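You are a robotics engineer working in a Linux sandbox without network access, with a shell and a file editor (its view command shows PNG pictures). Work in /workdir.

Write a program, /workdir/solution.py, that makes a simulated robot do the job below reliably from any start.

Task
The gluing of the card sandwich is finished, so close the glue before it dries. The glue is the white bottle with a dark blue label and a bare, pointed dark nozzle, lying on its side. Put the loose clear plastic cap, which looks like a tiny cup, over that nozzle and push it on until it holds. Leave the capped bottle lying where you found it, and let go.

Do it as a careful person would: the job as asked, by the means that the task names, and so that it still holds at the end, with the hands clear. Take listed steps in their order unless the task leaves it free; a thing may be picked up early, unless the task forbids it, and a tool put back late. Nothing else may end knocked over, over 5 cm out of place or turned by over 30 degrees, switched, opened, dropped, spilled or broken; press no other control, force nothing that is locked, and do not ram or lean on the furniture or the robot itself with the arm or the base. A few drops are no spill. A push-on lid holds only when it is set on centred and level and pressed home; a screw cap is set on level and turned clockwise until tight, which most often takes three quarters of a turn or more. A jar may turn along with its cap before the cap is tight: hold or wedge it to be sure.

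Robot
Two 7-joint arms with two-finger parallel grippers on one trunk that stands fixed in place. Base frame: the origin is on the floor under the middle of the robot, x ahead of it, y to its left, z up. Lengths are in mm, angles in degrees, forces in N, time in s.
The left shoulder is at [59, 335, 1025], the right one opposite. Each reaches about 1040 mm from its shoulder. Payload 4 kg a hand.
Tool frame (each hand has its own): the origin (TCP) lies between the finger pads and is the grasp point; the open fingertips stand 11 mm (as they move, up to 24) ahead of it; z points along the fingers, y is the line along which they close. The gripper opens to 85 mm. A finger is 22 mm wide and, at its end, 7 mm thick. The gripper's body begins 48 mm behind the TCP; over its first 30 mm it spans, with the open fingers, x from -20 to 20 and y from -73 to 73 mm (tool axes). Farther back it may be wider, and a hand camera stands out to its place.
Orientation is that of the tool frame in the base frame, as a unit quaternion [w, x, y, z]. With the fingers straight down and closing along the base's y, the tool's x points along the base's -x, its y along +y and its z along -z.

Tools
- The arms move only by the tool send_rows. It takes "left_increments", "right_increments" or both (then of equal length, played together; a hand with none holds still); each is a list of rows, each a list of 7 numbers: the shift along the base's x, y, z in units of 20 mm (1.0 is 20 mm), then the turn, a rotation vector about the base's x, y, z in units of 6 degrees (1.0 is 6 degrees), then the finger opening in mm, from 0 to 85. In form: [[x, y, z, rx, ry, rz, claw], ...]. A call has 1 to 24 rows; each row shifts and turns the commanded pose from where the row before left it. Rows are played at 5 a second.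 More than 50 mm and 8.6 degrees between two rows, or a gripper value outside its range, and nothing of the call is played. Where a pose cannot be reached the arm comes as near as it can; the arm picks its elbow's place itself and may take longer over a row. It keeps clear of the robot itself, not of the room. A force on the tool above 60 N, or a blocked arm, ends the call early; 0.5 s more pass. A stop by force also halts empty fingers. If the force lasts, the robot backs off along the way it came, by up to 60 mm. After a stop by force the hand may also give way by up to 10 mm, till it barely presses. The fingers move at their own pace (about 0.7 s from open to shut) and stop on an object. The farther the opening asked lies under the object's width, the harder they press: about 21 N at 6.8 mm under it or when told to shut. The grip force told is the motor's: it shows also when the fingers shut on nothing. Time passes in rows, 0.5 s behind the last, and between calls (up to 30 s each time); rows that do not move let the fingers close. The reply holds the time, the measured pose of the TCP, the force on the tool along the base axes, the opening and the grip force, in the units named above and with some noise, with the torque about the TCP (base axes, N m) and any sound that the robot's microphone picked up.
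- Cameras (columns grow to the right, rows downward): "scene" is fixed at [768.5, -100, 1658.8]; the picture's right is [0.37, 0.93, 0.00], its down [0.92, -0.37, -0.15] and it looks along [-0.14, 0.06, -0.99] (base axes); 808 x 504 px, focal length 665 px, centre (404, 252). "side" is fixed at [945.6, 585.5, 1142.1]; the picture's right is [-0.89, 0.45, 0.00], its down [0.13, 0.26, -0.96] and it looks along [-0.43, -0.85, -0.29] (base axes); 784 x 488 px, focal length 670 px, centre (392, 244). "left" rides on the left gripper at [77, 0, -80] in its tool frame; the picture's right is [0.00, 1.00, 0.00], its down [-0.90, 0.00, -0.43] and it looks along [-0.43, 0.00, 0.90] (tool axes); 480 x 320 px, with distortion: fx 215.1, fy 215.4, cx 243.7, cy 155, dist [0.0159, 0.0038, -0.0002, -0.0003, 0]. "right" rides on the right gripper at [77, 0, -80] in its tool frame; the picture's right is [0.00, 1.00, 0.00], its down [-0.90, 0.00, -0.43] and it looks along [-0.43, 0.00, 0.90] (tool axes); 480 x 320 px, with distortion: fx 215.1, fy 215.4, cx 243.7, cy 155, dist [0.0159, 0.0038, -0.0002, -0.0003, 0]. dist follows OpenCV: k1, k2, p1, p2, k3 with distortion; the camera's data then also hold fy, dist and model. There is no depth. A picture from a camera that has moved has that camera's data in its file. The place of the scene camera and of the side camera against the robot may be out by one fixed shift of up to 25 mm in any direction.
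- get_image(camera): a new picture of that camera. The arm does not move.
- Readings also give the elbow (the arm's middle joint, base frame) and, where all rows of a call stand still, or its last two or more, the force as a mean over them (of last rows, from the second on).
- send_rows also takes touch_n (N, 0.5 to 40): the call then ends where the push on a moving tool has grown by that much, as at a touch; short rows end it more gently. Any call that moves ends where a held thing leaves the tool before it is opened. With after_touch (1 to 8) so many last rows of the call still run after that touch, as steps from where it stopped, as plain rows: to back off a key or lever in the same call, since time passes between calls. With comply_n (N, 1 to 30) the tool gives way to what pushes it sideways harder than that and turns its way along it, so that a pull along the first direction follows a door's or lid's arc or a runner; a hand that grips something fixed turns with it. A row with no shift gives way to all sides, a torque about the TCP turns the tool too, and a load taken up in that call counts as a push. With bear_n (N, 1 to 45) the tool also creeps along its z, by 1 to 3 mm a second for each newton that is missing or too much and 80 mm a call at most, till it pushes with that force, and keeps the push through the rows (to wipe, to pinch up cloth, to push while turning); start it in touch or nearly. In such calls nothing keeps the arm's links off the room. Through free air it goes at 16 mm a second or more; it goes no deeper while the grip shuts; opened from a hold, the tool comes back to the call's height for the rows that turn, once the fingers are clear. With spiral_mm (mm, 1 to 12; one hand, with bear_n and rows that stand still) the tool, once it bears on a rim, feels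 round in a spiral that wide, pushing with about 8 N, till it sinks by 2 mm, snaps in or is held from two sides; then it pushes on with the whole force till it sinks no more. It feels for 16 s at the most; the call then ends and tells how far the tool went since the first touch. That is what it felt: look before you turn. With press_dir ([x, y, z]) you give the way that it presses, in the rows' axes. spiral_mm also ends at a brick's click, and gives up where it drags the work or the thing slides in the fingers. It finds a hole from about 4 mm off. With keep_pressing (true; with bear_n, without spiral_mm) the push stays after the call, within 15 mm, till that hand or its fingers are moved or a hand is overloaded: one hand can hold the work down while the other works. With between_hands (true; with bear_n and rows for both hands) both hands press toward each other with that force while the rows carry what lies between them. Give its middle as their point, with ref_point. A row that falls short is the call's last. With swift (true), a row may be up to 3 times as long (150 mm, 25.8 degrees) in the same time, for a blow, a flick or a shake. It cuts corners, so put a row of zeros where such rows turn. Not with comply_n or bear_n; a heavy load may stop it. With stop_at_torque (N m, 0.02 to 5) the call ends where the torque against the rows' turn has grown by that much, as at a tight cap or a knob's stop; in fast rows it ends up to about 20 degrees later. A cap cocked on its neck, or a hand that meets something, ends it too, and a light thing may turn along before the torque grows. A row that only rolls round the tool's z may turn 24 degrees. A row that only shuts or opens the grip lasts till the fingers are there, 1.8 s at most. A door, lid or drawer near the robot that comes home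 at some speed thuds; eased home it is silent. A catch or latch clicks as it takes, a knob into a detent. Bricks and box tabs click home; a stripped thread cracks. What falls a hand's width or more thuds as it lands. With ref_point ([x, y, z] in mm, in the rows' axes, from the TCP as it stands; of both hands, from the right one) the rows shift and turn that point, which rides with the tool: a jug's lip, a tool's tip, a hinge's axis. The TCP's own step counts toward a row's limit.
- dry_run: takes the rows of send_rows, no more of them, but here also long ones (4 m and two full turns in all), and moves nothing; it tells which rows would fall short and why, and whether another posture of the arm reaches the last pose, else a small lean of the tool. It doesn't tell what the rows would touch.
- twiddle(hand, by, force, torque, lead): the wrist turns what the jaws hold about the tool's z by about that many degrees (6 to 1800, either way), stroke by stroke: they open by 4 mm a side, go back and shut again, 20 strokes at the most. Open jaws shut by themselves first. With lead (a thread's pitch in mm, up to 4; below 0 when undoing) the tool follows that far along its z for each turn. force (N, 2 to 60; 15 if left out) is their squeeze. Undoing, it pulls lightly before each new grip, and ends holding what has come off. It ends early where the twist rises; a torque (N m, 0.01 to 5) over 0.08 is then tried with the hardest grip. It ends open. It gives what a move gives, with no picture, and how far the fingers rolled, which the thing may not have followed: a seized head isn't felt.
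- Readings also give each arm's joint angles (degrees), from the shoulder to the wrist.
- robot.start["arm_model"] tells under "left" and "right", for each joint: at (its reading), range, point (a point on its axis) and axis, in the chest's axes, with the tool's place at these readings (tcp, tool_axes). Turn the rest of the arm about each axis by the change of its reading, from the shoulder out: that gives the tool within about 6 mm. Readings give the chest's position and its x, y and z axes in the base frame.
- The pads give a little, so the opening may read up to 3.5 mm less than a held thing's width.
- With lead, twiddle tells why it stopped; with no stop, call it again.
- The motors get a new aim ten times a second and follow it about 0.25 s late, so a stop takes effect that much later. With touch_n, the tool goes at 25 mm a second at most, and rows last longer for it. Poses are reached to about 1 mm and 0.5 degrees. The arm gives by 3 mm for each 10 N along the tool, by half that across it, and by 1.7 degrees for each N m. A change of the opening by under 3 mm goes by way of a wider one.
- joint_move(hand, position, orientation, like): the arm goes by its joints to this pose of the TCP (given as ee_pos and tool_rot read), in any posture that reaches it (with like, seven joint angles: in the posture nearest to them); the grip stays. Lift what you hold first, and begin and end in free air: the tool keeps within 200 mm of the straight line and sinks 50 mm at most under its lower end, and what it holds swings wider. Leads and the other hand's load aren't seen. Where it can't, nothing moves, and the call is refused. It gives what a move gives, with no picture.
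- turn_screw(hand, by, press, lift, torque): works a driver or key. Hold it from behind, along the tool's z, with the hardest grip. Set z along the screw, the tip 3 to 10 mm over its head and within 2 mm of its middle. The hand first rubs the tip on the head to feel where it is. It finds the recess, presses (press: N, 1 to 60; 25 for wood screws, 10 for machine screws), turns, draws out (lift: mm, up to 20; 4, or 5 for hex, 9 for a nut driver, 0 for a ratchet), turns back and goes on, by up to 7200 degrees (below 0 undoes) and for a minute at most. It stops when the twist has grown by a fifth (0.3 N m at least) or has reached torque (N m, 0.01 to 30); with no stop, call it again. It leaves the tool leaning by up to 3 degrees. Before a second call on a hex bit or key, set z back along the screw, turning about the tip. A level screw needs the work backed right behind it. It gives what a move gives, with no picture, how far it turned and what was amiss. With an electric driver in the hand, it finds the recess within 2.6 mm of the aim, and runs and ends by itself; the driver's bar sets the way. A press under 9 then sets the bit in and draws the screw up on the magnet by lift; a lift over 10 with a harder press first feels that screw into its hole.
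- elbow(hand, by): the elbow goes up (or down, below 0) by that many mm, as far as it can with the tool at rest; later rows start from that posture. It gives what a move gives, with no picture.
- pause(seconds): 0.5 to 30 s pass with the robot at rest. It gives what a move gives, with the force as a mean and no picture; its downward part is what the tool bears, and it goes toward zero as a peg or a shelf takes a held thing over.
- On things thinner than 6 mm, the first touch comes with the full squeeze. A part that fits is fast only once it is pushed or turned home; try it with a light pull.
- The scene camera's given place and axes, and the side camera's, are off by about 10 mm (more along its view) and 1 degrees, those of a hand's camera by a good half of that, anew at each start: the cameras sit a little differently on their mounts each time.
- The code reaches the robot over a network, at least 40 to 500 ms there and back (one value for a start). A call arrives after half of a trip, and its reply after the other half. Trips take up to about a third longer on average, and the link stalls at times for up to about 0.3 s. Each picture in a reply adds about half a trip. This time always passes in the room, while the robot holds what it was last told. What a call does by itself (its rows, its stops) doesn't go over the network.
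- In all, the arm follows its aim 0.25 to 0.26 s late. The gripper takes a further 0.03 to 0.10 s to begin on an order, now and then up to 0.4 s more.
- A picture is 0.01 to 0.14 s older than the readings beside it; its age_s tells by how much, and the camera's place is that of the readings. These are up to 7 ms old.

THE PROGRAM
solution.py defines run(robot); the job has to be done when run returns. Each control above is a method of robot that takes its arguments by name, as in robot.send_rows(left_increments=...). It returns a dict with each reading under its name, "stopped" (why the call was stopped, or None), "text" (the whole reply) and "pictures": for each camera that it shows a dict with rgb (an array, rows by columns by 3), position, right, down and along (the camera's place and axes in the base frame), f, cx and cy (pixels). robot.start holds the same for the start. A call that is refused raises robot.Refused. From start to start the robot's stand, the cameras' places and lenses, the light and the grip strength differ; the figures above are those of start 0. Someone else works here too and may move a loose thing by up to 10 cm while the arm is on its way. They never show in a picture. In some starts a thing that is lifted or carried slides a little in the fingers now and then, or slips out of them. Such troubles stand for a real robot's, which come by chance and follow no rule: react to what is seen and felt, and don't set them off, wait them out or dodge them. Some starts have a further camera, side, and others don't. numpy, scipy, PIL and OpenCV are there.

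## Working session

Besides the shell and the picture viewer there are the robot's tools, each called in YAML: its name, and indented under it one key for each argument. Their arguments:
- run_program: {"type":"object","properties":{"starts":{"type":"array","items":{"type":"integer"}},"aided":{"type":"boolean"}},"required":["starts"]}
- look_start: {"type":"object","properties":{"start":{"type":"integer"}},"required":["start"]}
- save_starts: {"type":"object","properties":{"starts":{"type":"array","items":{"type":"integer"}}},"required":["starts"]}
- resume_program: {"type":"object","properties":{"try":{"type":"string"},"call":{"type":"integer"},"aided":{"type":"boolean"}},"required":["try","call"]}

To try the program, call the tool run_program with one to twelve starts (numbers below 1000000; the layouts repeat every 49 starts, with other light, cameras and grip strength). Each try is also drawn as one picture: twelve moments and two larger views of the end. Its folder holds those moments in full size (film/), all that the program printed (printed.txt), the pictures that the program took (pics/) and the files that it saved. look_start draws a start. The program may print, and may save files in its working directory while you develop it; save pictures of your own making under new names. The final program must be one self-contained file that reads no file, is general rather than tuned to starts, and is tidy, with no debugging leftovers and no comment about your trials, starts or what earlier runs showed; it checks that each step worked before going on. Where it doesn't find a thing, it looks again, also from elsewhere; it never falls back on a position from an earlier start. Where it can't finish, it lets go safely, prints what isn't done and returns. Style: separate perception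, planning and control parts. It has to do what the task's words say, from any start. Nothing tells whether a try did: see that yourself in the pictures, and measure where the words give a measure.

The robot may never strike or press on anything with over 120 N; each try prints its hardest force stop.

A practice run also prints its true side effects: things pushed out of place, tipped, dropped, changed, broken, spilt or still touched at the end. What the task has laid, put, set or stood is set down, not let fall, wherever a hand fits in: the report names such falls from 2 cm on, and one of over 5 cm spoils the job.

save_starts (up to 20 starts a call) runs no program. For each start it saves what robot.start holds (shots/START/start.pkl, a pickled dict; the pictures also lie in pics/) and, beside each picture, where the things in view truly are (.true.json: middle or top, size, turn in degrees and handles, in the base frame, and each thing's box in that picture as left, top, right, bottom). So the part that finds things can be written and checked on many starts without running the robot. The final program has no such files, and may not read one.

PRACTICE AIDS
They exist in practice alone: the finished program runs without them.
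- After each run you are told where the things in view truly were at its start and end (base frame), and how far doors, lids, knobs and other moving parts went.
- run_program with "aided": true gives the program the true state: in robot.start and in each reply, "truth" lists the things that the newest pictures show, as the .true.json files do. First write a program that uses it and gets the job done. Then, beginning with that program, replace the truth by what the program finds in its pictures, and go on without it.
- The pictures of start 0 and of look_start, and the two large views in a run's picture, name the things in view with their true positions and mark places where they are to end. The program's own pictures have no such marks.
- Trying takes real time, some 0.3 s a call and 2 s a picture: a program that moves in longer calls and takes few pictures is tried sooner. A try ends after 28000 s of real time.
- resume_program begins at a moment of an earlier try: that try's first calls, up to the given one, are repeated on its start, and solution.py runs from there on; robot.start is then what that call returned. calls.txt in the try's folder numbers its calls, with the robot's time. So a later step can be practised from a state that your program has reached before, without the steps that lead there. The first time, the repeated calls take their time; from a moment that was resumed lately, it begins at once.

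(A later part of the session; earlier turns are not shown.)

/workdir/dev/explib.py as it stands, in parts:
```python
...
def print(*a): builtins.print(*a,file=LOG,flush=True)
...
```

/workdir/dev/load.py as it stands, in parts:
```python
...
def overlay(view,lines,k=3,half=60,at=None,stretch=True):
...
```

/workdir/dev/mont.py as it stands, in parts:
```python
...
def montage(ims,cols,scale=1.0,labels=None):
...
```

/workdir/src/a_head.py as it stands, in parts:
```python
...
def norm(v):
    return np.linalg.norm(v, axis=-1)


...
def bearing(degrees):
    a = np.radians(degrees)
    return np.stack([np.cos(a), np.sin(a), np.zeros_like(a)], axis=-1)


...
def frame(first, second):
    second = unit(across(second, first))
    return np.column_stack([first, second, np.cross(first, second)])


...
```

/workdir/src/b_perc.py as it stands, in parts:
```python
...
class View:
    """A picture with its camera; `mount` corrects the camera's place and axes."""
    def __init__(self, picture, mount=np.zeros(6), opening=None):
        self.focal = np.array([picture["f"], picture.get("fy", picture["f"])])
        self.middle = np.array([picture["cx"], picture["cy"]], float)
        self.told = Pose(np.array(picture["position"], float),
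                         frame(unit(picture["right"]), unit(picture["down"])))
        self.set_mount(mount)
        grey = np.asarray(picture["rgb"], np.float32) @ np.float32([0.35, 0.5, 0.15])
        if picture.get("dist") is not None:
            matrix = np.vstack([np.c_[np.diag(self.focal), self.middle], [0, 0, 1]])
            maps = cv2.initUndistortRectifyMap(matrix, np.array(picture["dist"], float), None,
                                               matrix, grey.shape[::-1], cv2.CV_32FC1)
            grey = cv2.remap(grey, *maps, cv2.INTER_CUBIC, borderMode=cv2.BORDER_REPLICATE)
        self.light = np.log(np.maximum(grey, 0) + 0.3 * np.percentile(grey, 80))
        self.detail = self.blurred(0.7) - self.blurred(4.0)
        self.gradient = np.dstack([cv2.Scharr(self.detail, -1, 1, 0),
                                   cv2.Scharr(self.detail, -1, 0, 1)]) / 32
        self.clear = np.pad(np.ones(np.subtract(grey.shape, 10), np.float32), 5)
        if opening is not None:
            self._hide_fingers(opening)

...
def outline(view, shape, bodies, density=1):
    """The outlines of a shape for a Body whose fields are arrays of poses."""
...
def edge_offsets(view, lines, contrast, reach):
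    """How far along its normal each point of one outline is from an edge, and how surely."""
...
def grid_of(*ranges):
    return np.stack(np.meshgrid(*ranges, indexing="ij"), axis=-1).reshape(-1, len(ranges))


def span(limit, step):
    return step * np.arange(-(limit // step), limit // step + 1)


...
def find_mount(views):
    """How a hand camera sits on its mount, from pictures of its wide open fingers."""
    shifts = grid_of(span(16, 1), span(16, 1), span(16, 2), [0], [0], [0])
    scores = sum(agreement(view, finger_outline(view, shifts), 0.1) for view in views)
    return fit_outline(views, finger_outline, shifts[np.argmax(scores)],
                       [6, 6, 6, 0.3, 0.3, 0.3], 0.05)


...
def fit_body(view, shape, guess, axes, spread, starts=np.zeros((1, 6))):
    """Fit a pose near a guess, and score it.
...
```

```bash
cd /workdir && cat dev/explib.py dev/exp4.py dev/load.py dev/t_find.py dev/mont.py
```

```text
import numpy as np, pickle
from scipy.spatial.transform import Rotation as Rot
Z=np.array([0,0,1.])
import builtins
LOG=open('log.txt','w')
def print(*a): builtins.print(*a,file=LOG,flush=True)
def unit(v): v=np.asarray(v,float); return v/np.linalg.norm(v)
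def frame(z,x):
    z=unit(z); x=unit(x-np.dot(x,z)*z); return np.column_stack([x,np.cross(z,x),z])
def rot(ax,deg): return Rot.from_rotvec(unit(ax)*np.radians(deg)).as_matrix()
def hd(a): a=np.radians(a); return np.array([np.cos(a),np.sin(a),0])
class R:
    def __init__(s,robot):
        s.r=robot; s.last=robot.start; s.claw={'left':85,'right':85}; s.shots=[]; s.truth={}
        s.note(robot.start)
    def note(s,r):
        for t in r.get('truth') or []: s.truth[t['name']]=t
    def pose(s,h):
        q=s.last[h+'_tool_rot']; return np.array(s.last[h+'_ee_pos'],float),Rot.from_quat([*q[1:],q[0]]).as_matrix()
    def move(s,goals,claw=None,step=30,turn=7,tag='',extra=0,**kw):
        if claw: s.claw.update(claw)
        d={}
        for h,(p,Rm) in goals.items():
            p0,R0=s.pose(h); d[h]=(p-p0,np.degrees(Rot.from_matrix(Rm@R0.T).as_rotvec()))
        n=int(max(1,*[np.ceil(max(np.linalg.norm(a)/step,np.linalg.norm(b)/turn)) for a,b in d.values()]))
        rows={h:[[*(a/n/20),*(b/n/6),s.claw[h]]]*n+[[0]*6+[s.claw[h]]]*extra for h,(a,b) in d.items()}
        for i in range(0,n+extra,24):
            s.last=s.r.send_rows(**{h+'_increments':[[float(x) for x in r] for r in v[i:i+24]] for h,v in rows.items()},**kw)
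            s.note(s.last)
            if s.last['stopped']: break
        for h,(p,Rm) in goals.items():
            p0,R0=s.pose(h)
            print(tag,h,'t',s.last['time'],'err',np.round(p0-p,1),round(np.degrees(Rot.from_matrix(Rm@R0.T).magnitude()),1),'F',s.last[h+'_contact_force'],'w',s.last[h+'_grip_width'],s.last[h+'_grip_force'],'q',s.last[h+'_joint angles'],s.last['stopped'],s.last.get('heard',''))
        print('      T',[(t['name'][:6],t['centre'],t.get('yaw'),t.get('tilt')) for t in s.last.get('truth') or [] if 'glue' in t['name']])
    def shot(s,c,tag=''):
        r=s.r.get_image(camera=c); s.note(r)
        s.shots.append(dict(cam=c,tag=tag,pic=r['pictures'][c],state={k:v for k,v in s.last.items() if k!='pictures'},truth=dict(s.truth)))
        print('  shot',c,tag,[(t['name'][:6],t['centre'],t.get('yaw'),t.get('tilt')) for t in r.get('truth') or [] if 'glue' in t['name']])
        return r
def run(robot):
    r=R(robot)
    home={h:r.pose(h) for h in('left','right')}
    def plan():
        b=np.array(r.truth['glue bottle']['centre']); c=np.array(r.truth['clear glue cap']['centre']) if 'clear glue cap' in r.truth else b+[29,313,0]
        b[2]=c[2]=779.5
        n=hd(r.truth['glue bottle']['yaw']+90); side=np.cross(Z,n)
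        Rr=rot(n,12)@frame(-Z-np.tan(np.radians(15))*n,-n)
        if Rr[:,2]@side<0: Rr=rot(n,-24)@Rr
        u=hd(-15)
        Rl=frame(-Z*np.cos(t)+np.sin(t)*u,u)
        gb=b-17*n
        return gb,n,gb-14*Rr[:,2],Rr,c+2*Z-8*Rl[:,2],Rl
    try:
        t=np.radians(40)
        gb,n,pr,Rr,pl,Rl=plan()
        r.move({'left':(np.array([590,190,1020.]),frame(-Z+0.45*hd(-15),-hd(-15))),'right':(np.array([590,-220,1020.]),frame(-Z+0.45*hd(15),-hd(15)))},tag='survey',extra=1)
        r.shot('left','survey'); r.shot('right','survey')
        gb,n,pr,Rr,pl,Rl=plan()
        r.move({'left':(pl-200*Rl[:,2],Rl@rot(Z,90)),'right':(pr-170*Rr[:,2],Rr)},tag='look',extra=1)
        r.shot('left','far'); r.shot('right','far')
        for d in (110,55):
            gb,n,pr,Rr,pl,Rl=plan()
            r.move({'left':(pl-d*Rl[:,2]+10*Z,Rl),'right':(pr-d*Rr[:,2],Rr)},tag='look',extra=1)
            r.shot('left','near'); r.shot('right','near')
        gb,n,pr,Rr,pl,Rl=plan()
        r.move({'left':(pl-55*Rl[:,2]+10*Z,Rl),'right':(pr-55*Rr[:,2],Rr)},tag='look')
        r.move({'left':(pl,Rl),'right':(pr,Rr)},claw={'left':66,'right':56},step=10,tag='down',extra=1)
        r.shot('left','around'); r.shot('right','around')
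        w=37.3
        r.move({'left':r.pose('left')},claw={'left':0},tag='close',extra=2)
        for k in range(5):
            r.move({'right':r.pose('right')},claw={'right':w},tag=f'close{w:.2f}',extra=3)
            F=r.last['right_grip_force']
            if 4<F<7: break
            w+=np.clip((F-5.5)/6,-.5,.5)
        r.shot('left','held'); r.shot('right','held')
        r.move({'left':(pl+25*Z,Rl),'right':(pr+20*Z,Rr)},tag='lift',step=8,extra=3)
        n2=hd(130)
        gb2=np.array([gb[0]-10,max(gb[1],-150),799.5])
        s2=np.cross(Z,n2)
        Rr2=frame(-Z-np.tan(np.radians(15))*n2,-n2)
        Rr2=rot(n2,20)@Rr2
        if Rr2[:,2]@s2>0: Rr2=rot(n2,-40)@Rr2
        pr2=gb2-14*Rr2[:,2]
        tip=gb2+(17+69.5)*n2
        Rl2=frame(-n2*np.cos(t)-Z*np.sin(t),-Z)
        cc=tip+(19.5+10)*n2
        pl2=cc+2*n2-8*Rl2[:,2]
        r.move({'right':(pr2,Rr2),'left':(pl+25*Z,Rl@rot(Z,100))},tag='turn')
        r.shot('left','held'); r.shot('right','held')
        r.move({'left':(pl2+40*n2,Rl2)},tag='roll')
        r.shot('left','pre'); r.shot('right','pre')
        if r.last['left_grip_width']<30 or r.last['right_grip_force']<1:
            r.shot('scene','lost'); r.shot('side','lost'); builtins.print('lost'); return
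        r.move({'left':(pl2+10*n2,Rl2)},tag='pre',step=10)
        r.move({'left':(pl2,Rl2)},tag='pre',step=10,extra=2)
        r.shot('left','pre')
        snap=False
        for d in [20,28,34,40,44,47,50,53,56,59,62]:
            r.move({'left':(pl2-d*n2,Rl2)},tag=f'push{d}',step=3,extra=3)
            if d in(20,): r.shot('left','push')
            if r.last.get('heard'): snap=True; break
        builtins.print('snap',snap,d,F)
        r.shot('left','on');r.shot('right','on')
        p,Rn=r.pose('left')
        r.move({'left':(p+15*n2,Rn)},tag='relax',step=3,extra=3)
        p,Rn=r.pose('left')
        r.move({'left':(p+6*n2,Rn)},tag='pull',step=3,extra=3)
        p,Rn=r.pose('left')
        r.move({'left':(p-5*n2,Rn)},tag='relax',step=3,extra=3)
        r.move({'left':r.pose('left')},claw={'left':70},tag='open')
        r.move({'left':(p+50*n2+60*Z,Rn)},tag='back')
        r.shot('left','capped')
        r.move({'right':(pr+20*Z,Rr),'left':(p+80*n2+160*Z,Rn)},tag='turn')
        r.move({'right':(pr+1*Z,Rr)},tag='down',step=4,extra=3)
        r.move({'right':r.pose('right')},claw={'right':56},tag='open')
        r.move({'right':(pr-110*Rr[:,2],Rr)},tag='up')
        r.shot('right','done')
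        r.move(home)
    finally:
        pickle.dump(r.shots,open('shots.pkl','wb'))
import sys,glob,pickle,types
sys.path.insert(0,'/workdir/dev')
from mont import montage
src=''.join(open(f).read() for f in sorted(glob.glob('/workdir/src/*.py')))
exec(compile(src,'sol','exec'),globals())
def overlay(view,lines,k=3,half=60,at=None,stretch=True):
    px=lines.pixel[0]; w=lines.weight[0]
    c=np.round(px[w>0.5].mean(0) if at is None else at)
    g=np.exp(view.light); p=cv2.getRectSubPix(g,(2*half+1,2*half+1),tuple(float(x) for x in c))
    lo,hi=np.percentile(p,[0.5,99.5]); p=np.clip((p-lo)/(hi-lo),0,1)**0.8*255
    im=cv2.cvtColor(cv2.resize(p.astype(np.uint8),None,fx=k,fy=k,interpolation=cv2.INTER_CUBIC),cv2.COLOR_GRAY2BGR)
    for q,ww in zip(px,w):
        if ww>0.5:
            u=(q-c+half+.5)*k-.5; cv2.circle(im,(int(round(u[0])),int(round(u[1]))),1,(0,0,255),-1)
    return im
from load import *
import time
np.set_printoptions(precision=1,suppress=True,linewidth=170)
RES={'bottle':[],'cap':[]}
def fmt(v): return '('+' '.join(f'{x:4.1f}' for x in v)+')'
for run in sys.argv[1:]:
    S=pickle.load(open(run+'/shots.pkl','rb'))
    S=[x for x in S if x['cam'] in('left','right') and x['tag'] in('','survey','far','near','around')]
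    mt={h:find_mount([View(x['pic']) for x in S if x['cam']==h][:2]) for h in('left','right')}
    V=[View(x['pic'],mt[x['cam']],x['state'][x['cam']+'_grip_width']) for x in S]
    print(run,'table',fmt(find_table(V[0],V[1])),fmt(find_table(V[10],V[11])) if len(V)>11 else '')
    for i,(x,v) in enumerate(zip(S,V)):
        sh,nm=(CAP,'clear glue cap') if x['cam']=='left' else (BOTTLE,'glue bottle')
        T=x['truth'][nm]; c=np.array(T['centre']); c[2]=779.5; ax=-UP if sh is CAP else bearing(T['yaw']+90)
        t=time.time(); F=find_resting(v,sh,760.5,c,400 if i<2 else 130); t=time.time()-t
        good=[f for f in F if norm(f[0].centre-c)<10 and angle(f[0].axis,ax)<20]; bad=[f for f in F if not any(f is g for g in good)]
        s=f'{i:2} {sh.name[0]} d{norm(v.eye-c):3.0f} {t:4.1f}s '
        if good:
            b,sc=good[0]; s+=f'{sc:.2f} {fmt(b.centre-c)} {angle(b.axis,ax):.1f}'
            if norm(v.eye-c)<240:
                L=outline(v,sh,b,3); o,w=edge_offsets(v,L,sh.contrast,3); RES[sh.name].append((o*norm(v.eye-c)/215,w))
        else: s+='MISSED'+' '*19
        s+=f' bad {bad[0][1]:.2f}@{norm(bad[0][0].centre-c):3.0f}' if bad else ' '*13
        print(s,end=' | ' if i%2==0 else '\n')
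for sh in(BOTTLE,CAP):
    o=np.array([r[0] for r in RES[sh.name]]);w=np.array([r[1] for r in RES[sh.name]]);k=0
    for e in sh.edges:
        n=e.points*3*(2 if e.kind=='side' else 1); oo=o[:,k:k+n];ww=w[:,k:k+n];k+=n
        print(sh.name,e.kind,e.start,'inward',round(np.median(oo[ww>0.3]),2),'mad',round(np.median(abs(oo[ww>0.3])),2),'w',ww.mean().round(2))
import cv2,sys,numpy as np
def montage(ims,cols,scale=1.0,labels=None):
    h=max(i.shape[0] for i in ims);w=max(i.shape[1] for i in ims)
    rows=(len(ims)+cols-1)//cols
    out=np.zeros((rows*h,cols*w,3),np.uint8)
    for k,i in enumerate(ims):
        if i.ndim==2: i=cv2.cvtColor(i,cv2.COLOR_GRAY2BGR)
        i=i.copy()
        if labels: cv2.putText(i,str(labels[k]),(4,int(16/scale)),0,0.5/scale,(0,255,255),max(1,int(1/scale)))
        out[k//cols*h:k//cols*h+i.shape[0],k%cols*w:k%cols*w+i.shape[1]]=i
    if scale!=1: out=cv2.resize(out,None,fx=scale,fy=scale,interpolation=cv2.INTER_AREA if scale<1 else cv2.INTER_CUBIC)
    return out
if __name__=='__main__':
    o,cols,scale=sys.argv[1],int(sys.argv[2]),float(sys.argv[3])
    fs=sys.argv[4:]
    cv2.imwrite(o,montage([cv2.imread(f) for f in fs],cols,scale,[f[-28:] for f in fs]))
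```

View /workdir/start0/pics/000_scene.png

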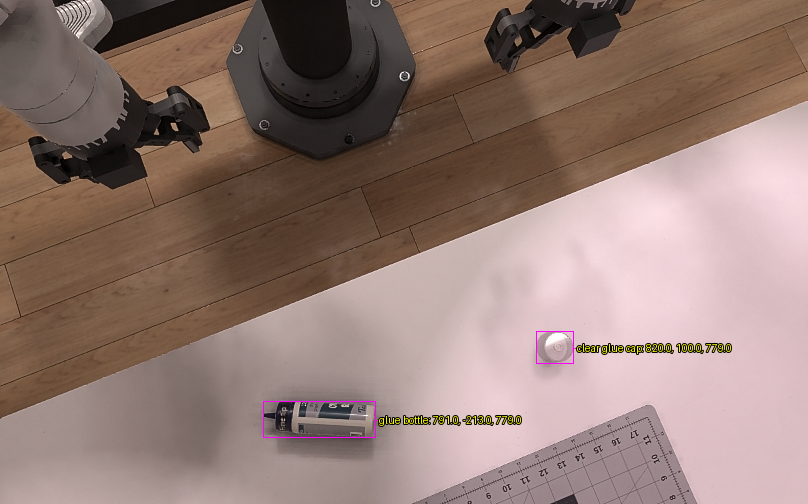

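```bash
cd /workdir && ls runs runs/007_start1 runs/007_start1/pics && python dev/mont.py v/m.png 4 0.8 $(ls runs/007_start5/pics/*.png | sed -n '5,28p')
```

```text
runs:
003_start0
004_start2
005_start2
005_start4
006_start0
006_start2
007_start1
007_start10
007_start3
007_start5
007_start6
007_start7
007_start8
007_start9

runs/007_start1:
calls.txt
film
film.png
log.txt
pics
printed.txt
shots.pkl
solution.py

runs/007_start1/pics:
000_left.json
000_left.png
000_right.json
000_right.png
000_scene.json
000_scene.png
000_side.json
000_side.png
002_left.json
002_left.png
003_right.json
003_right.png
006_left.json
006_left.png
007_right.json
007_right.png
010_left.json
010_left.png
011_right.json
011_right.png
013_left.json
013_left.png
014_right.json
014_right.png
018_left.json
018_left.png
019_right.json
019_right.png
023_left.json
023_left.png
024_right.json
024_right.png
030_left.json
030_left.png
031_right.json
031_right.png
034_left.json
034_left.png
035_right.json
035_right.png
038_left.json
038_left.png
041_left.json
041_left.png
055_left.json
055_left.png
056_right.json
056_right.png
064_left.json
064_left.png
072_right.json
072_right.png
```

View /workdir/v/m.png

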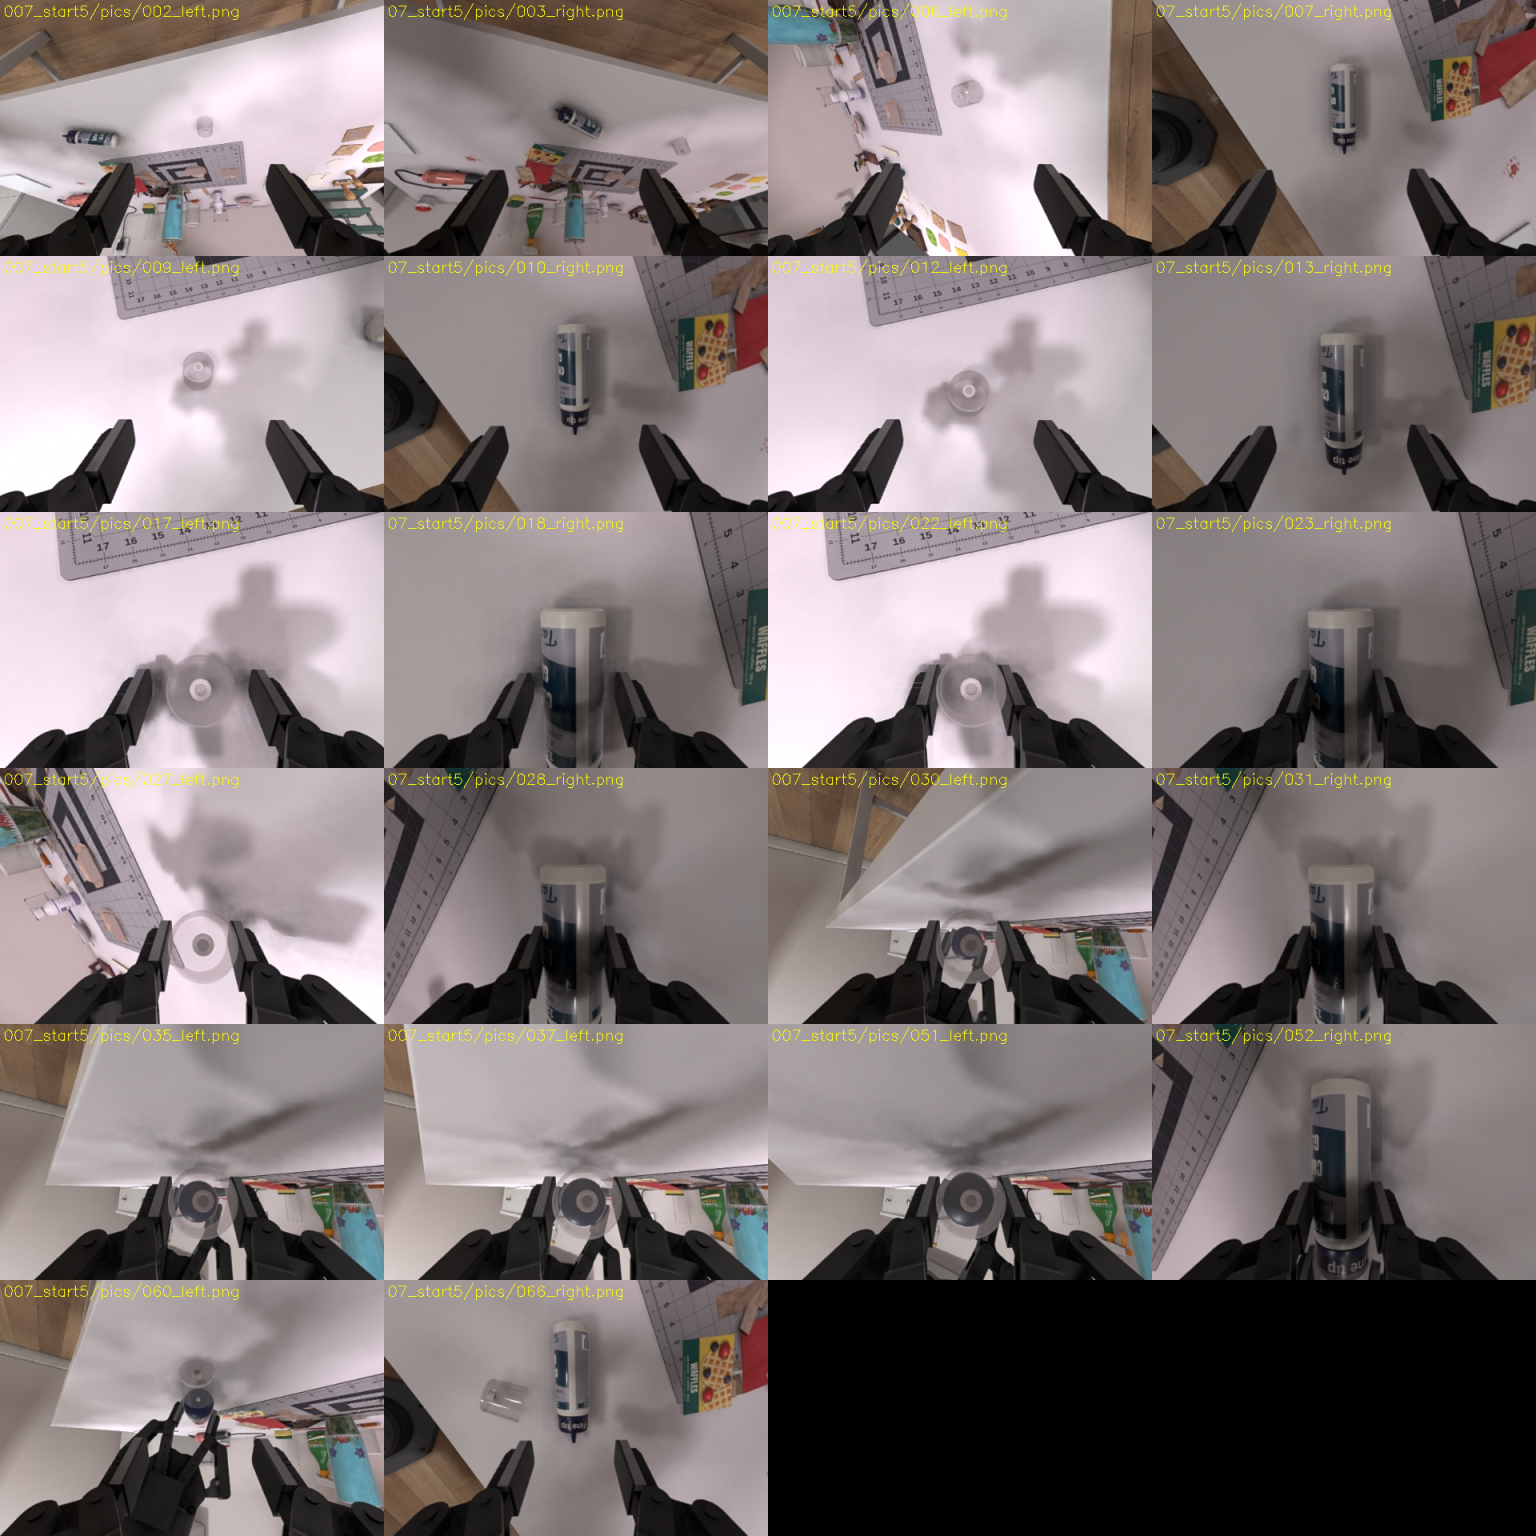

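```bash
cd /workdir && cat > dev/t_dims.py <<'EOF'
from load import *
np.set_printoptions(precision=2,suppress=True,linewidth=170)
RES={'bottle':[],'cap':[]}
ims=[]
for run in sorted(glob.glob('runs/007*')):
    S=pickle.load(open(run+'/shots.pkl','rb'))
    S=[x for x in S if x['cam'] in('left','right') and x['tag'] in('survey','far','near','around')]
    mt={h:find_mount([View(x['pic']) for x in S if x['cam']==h][:2]) for h in('left','right')}
    for i,x in enumerate(S):
        if i<4: continue
        v=View(x['pic'],mt[x['cam']],x['state'][x['cam']+'_grip_width'])
        sh,nm=(CAP,'clear glue cap') if x['cam']=='left' else (BOTTLE,'glue bottle')
        T=x['truth'][nm]; c=np.array(T['centre']); c[2]=779.5; ax=-UP if sh is CAP else bearing(T['yaw']+90)
        if norm(v.eye-c)>240: continue
        lying=sh is BOTTLE
        axes=frame(ax,np.cross(UP,ax)) if lying else np.eye(3)
        b,sc=fit_body(v,sh,Body(c,ax),axes,[9,9,.01,.01,.01,.01],grid_of(span(3,.5),span(3,.5),[0],[0],[0],[0]))
        L=outline(v,sh,b,3); o,w=edge_offsets(v,L,sh.contrast,3); RES[sh.name].append((o,w,i//2,norm(v.eye-c)))
        if i>=6 and run[-1] in '158': ims.append(overlay(v,L,k=3 if sh is CAP else 2,half=66 if sh is CAP else 100))
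cv2.imwrite('v/m.png',montage(ims,4))
for sh in(BOTTLE,CAP):
    o=np.array([r[0] for r in RES[sh.name]]);w=np.array([r[1] for r in RES[sh.name]]);k=0
    st=np.array([r[2] for r in RES[sh.name]]);d=np.array([r[3] for r in RES[sh.name]])
    print([round(d[st==s].mean()) for s in(2,3,4)])
    for e in sh.edges:
        n=e.points*3*(2 if e.kind=='side' else 1); oo=o[:,k:k+n];ww=w[:,k:k+n];k+=n
        print(sh.name,e.kind,e.start,'inward px',[ (round(np.median(oo[st==s][ww[st==s]>0.3]),2),round(np.std(oo[st==s][ww[st==s]>0.3]),2),round(ww[st==s].mean(),2)) if (ww[st==s]>0.3).any() else None for s in(2,3,4)])
EOF
python dev/t_dims.py 2>&1 | sed 's/np.float64//g; s/np.float32//g'
```

```text
[223, 173, 132]
bottle side (-65.0, 19.5) inward px [((1.11), (0.93), (0.45)), ((0.99), (0.94), (0.52)), ((0.56), (1.08), (0.66))]
bottle side (32.0, 18.0) inward px [((0.22), (0.47), (0.87)), ((0.18), (0.68), (0.85)), ((0.08), (1.22), (0.56))]
bottle side (56.0, 3.7) inward px [((0.23), (0.21), (0.84)), ((0.21), (0.31), (0.59)), None]
bottle end (51.0, 17.3) inward px [((0.75), (0.26), (0.82)), ((0.81), (0.36), (0.87)), None]
bottle end (-68.5, 19.0) inward px [((0.07), (0.54), (0.5)), ((0.09), (0.63), (0.42)), ((-0.53), (1.29), (0.54))]
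bottle band (30.0, 18.5) inward px [((0.22), (0.29), (0.97)), ((0.28), (0.47), (0.97)), ((-0.48), (0.34), (0.77))]
bottle band (22.0, 19.5) inward px [((0.66), (0.75), (0.78)), ((0.84), (0.96), (0.7)), ((0.13), (0.92), (0.7))]
bottle band (-60.0, 19.5) inward px [((0.79), (0.38), (0.69)), ((1.13), (0.55), (0.54)), ((0.44), (0.69), (0.63))]
[220, 171, 115]
cap side (-17.0, 18.8) inward px [((0.0), (0.24), (0.84)), ((0.09), (0.76), (0.74)), None]
cap ring (-19.3, 18.6) inward px [((0.2), (0.51), (0.93)), ((0.35), (0.7), (0.87)), ((0.56), (1.23), (0.71))]
cap ring (19.5, 20.3) inward px [((0.19), (0.68), (0.85)), ((0.24), (0.86), (0.73)), ((0.11), (1.77), (0.46))]
cap ring (-16.0, 5.5) inward px [((0.26), (0.99), (0.9)), ((-0.02), (0.97), (0.96)), ((0.21), (1.54), (0.9))]
```

View /workdir/v/m.png

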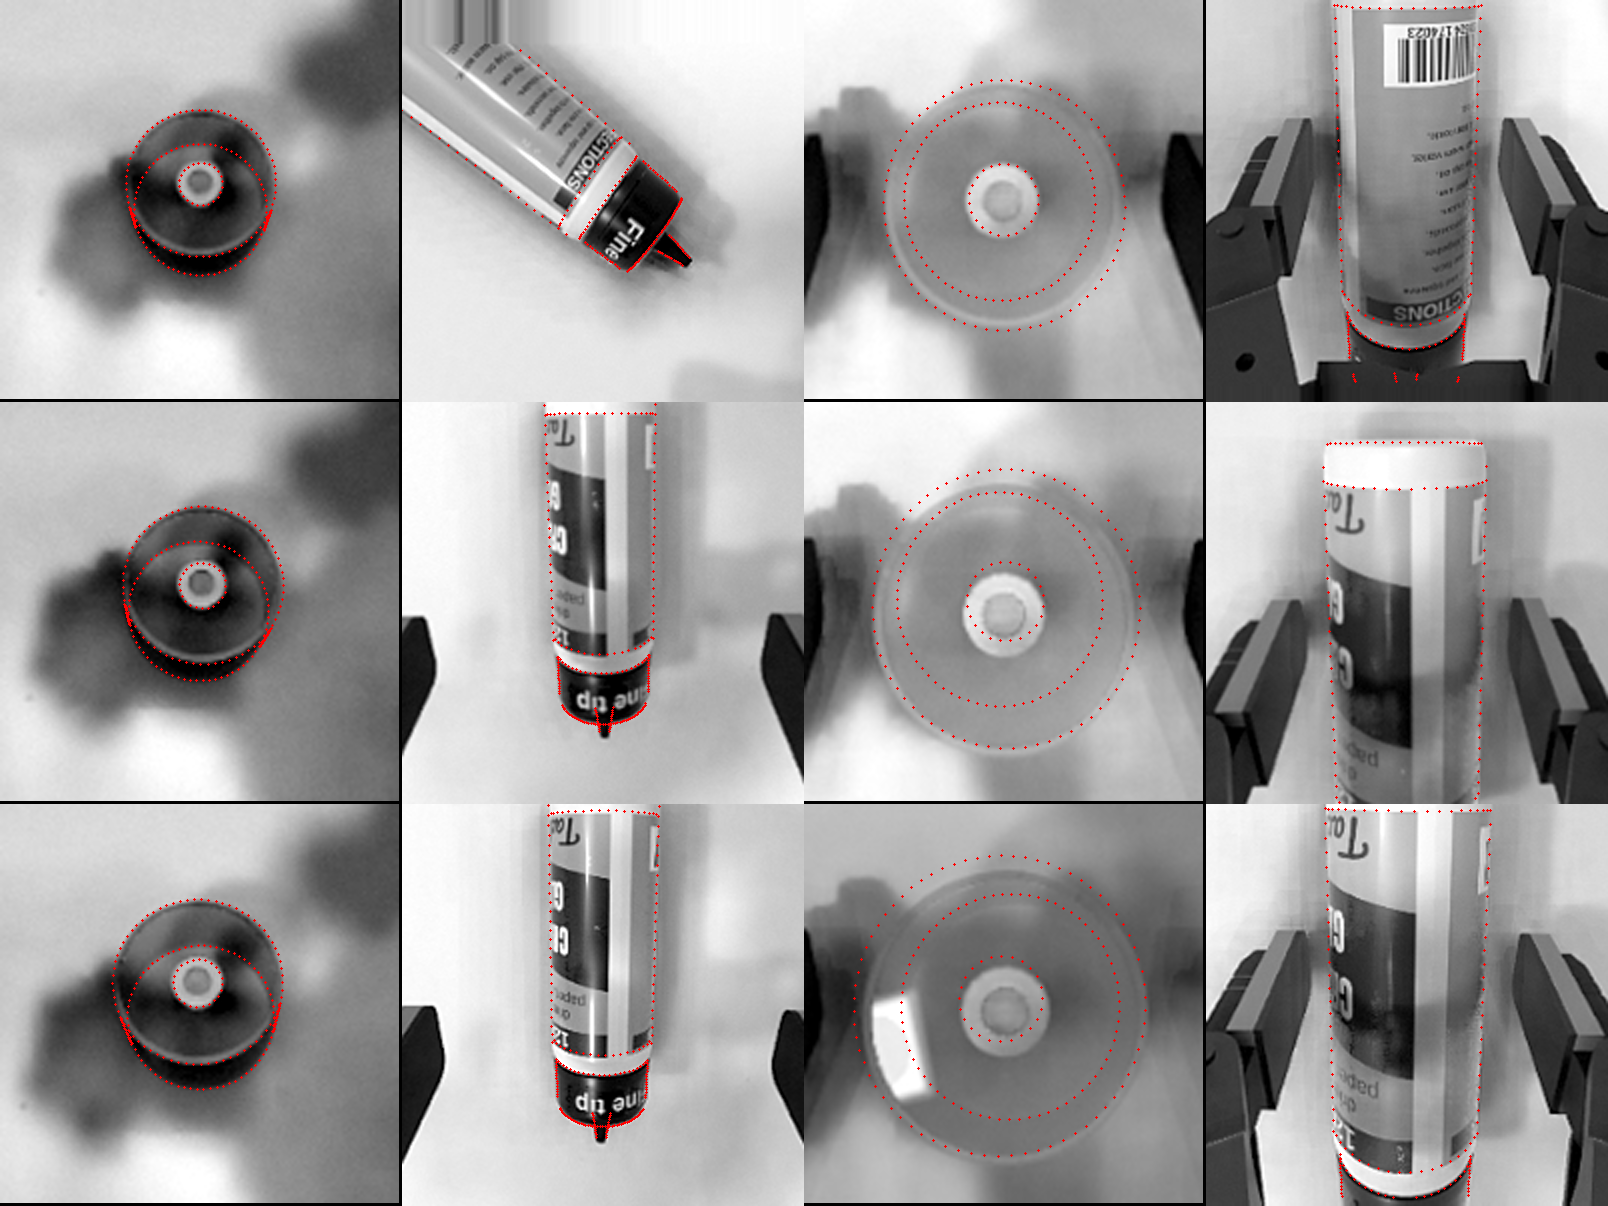

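```bash
cd /workdir && for r in 1 5 7 10; do echo == $r; grep -E '^(survey|down|turn|roll) ' runs/007_start$r/log.txt | sed -E 's/ t .* q / /' | head -7; done; python - <<'EOF'
import pickle
s=pickle.load(open('shots/0/start.pkl','rb'))
for h in ('left','right'):
    m=s['arm_model'][h]
    print(m if h=='left' else [j['range'] for j in m['joints']])
print([k for k in s])
EOF
cat > dev/t_x.py <<'EOF'
from load import *
ims=[]
for run in (1,5,7,8,10):
    S=pickle.load(open(f'runs/007_start{run}/shots.pkl','rb'))
    for i in (12,14,16,17):
        x=S[i]; im=np.asarray(x['pic']['rgb'])[...,::-1]
        ims.append(cv2.resize(im[160:280,185:305],None,fx=2.5,fy=2.5,interpolation=cv2.INTER_CUBIC))
ims=[ims[r*4+c] for c in range(4) for r in range(5)]
cv2.imwrite('v/m.png',montage(ims,5))
EOF
python dev/t_x.py
```

```text
== 1
survey left [-16.4, 24.1, -44.6, 93.7, 27.6, 46.5, 157.6] None 
survey right [-32.0, 32.2, -67.3, 94.1, 43.5, 53.4, 148.6] None 
down left [20.8, 54.6, 3.3, 86.3, -26.6, -1.0, 21.8] None 
down right [-2.4, 70.9, -45.0, 47.7, 27.7, 62.4, 95.3] None 
turn right [36.9, 52.9, 25.4, 77.8, -21.6, 29.8, -60.8] None 
turn left [20.9, 52.1, 3.2, 86.0, 24.2, 2.1, 71.3] None 
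roll left [36.4, 52.5, 30.3, 112.7, 53.4, -52.5, 141.8] None 
== 5
survey left [-20.7, 26.5, -52.0, 93.6, 33.0, 48.3, 153.3] None 
survey right [-26.8, 26.4, -54.7, 94.8, 32.4, 47.8, 157.3] None 
down left [13.6, 57.8, 1.4, 77.4, -21.6, 5.5, 22.2] None 
down right [5.2, 63.8, -16.7, 52.4, 12.4, 46.6, 49.5] None 
turn right [26.0, 57.2, 20.3, 65.6, -17.1, 35.7, -59.0] None 
turn left [7.7, 56.3, -8.9, 76.7, 28.4, 8.3, 78.3] None 
roll left [29.5, 54.5, 15.9, 96.0, 60.3, -37.0, 135.0] None 
== 7
survey left [-16.9, 24.9, -45.7, 93.0, 28.2, 47.5, 157.4] None 
survey right [-30.0, 30.0, -62.3, 94.1, 39.2, 51.1, 151.8] None 
down left [21.3, 54.7, 4.1, 85.8, -24.8, 0.0, 19.3] None 
down right [-2.0, 57.0, -21.3, 69.7, 18.5, 37.9, 46.4] None 
turn right [29.0, 51.6, 20.5, 79.0, -18.5, 28.3, -57.1] None 
turn left [20.4, 52.0, 2.4, 85.9, 26.4, 2.5, 69.5] None 
roll left [41.9, 54.2, 30.4, 105.7, 53.3, -47.0, 134.2] None 
== 10
survey left [-12.2, 22.4, -37.4, 93.7, 21.7, 45.5, 162.6] None 
survey right [-26.0, 26.2, -53.8, 94.3, 31.5, 48.3, 157.7] None 
down left [11.3, 53.7, -4.6, 89.3, -37.4, -3.7, 40.3] None 
down right [5.7, 57.1, -14.8, 67.6, 12.1, 38.1, 46.5] None 
turn right [30.8, 52.3, 24.0, 78.4, -23.5, 29.7, -54.0] None 
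turn left [13.2, 50.8, -1.3, 88.9, 14.3, 0.4, 87.3] None 
roll left [35.1, 52.0, 19.7, 105.6, 51.4, -40.6, 141.8] None 
{'at': [-14.67, 39.05, -60.95, 82.12, 34.17, 78.66, 132.56], 'range': [[-175.0, 175.0], [-126.0, 126.0], [-175.0, 175.0], [2.0, 145.0], [-175.0, 175.0], [-117.0, 117.0], [-175.0, 175.0]], 'point': [[60.0, 330.0, -128.4], [58.6, 335.2, 0.0], [185.3, 374.9, 163.4], [310.1, 404.4, 330.3], [445.1, 250.0, 292.8], [515.3, 173.4, 272.0], [515.2, 173.3, 104.5]], 'axis': [[0.0, 0.0, -1.0], [-0.2532, 0.9674, 0.0], [0.6095, 0.1595, 0.7765], [0.5338, 0.6416, -0.5508], [0.6641, -0.7214, -0.1966], [0.7357, 0.6773, -0.0001], [-0.0001, -0.0001, -1.0]], 'slides': [False, False, False, False, False, False, False], 'tcp': [515.2, 173.3, -37.5], 'tool_axes': [[-1.0, -0.0013, 0.0001], [-0.0013, 1.0, -0.0001], [-0.0001, -0.0001, -1.0]]}Traceback (most recent call last):
  File "<stdin>", line 5, in <module>
KeyError: 'joints'
```

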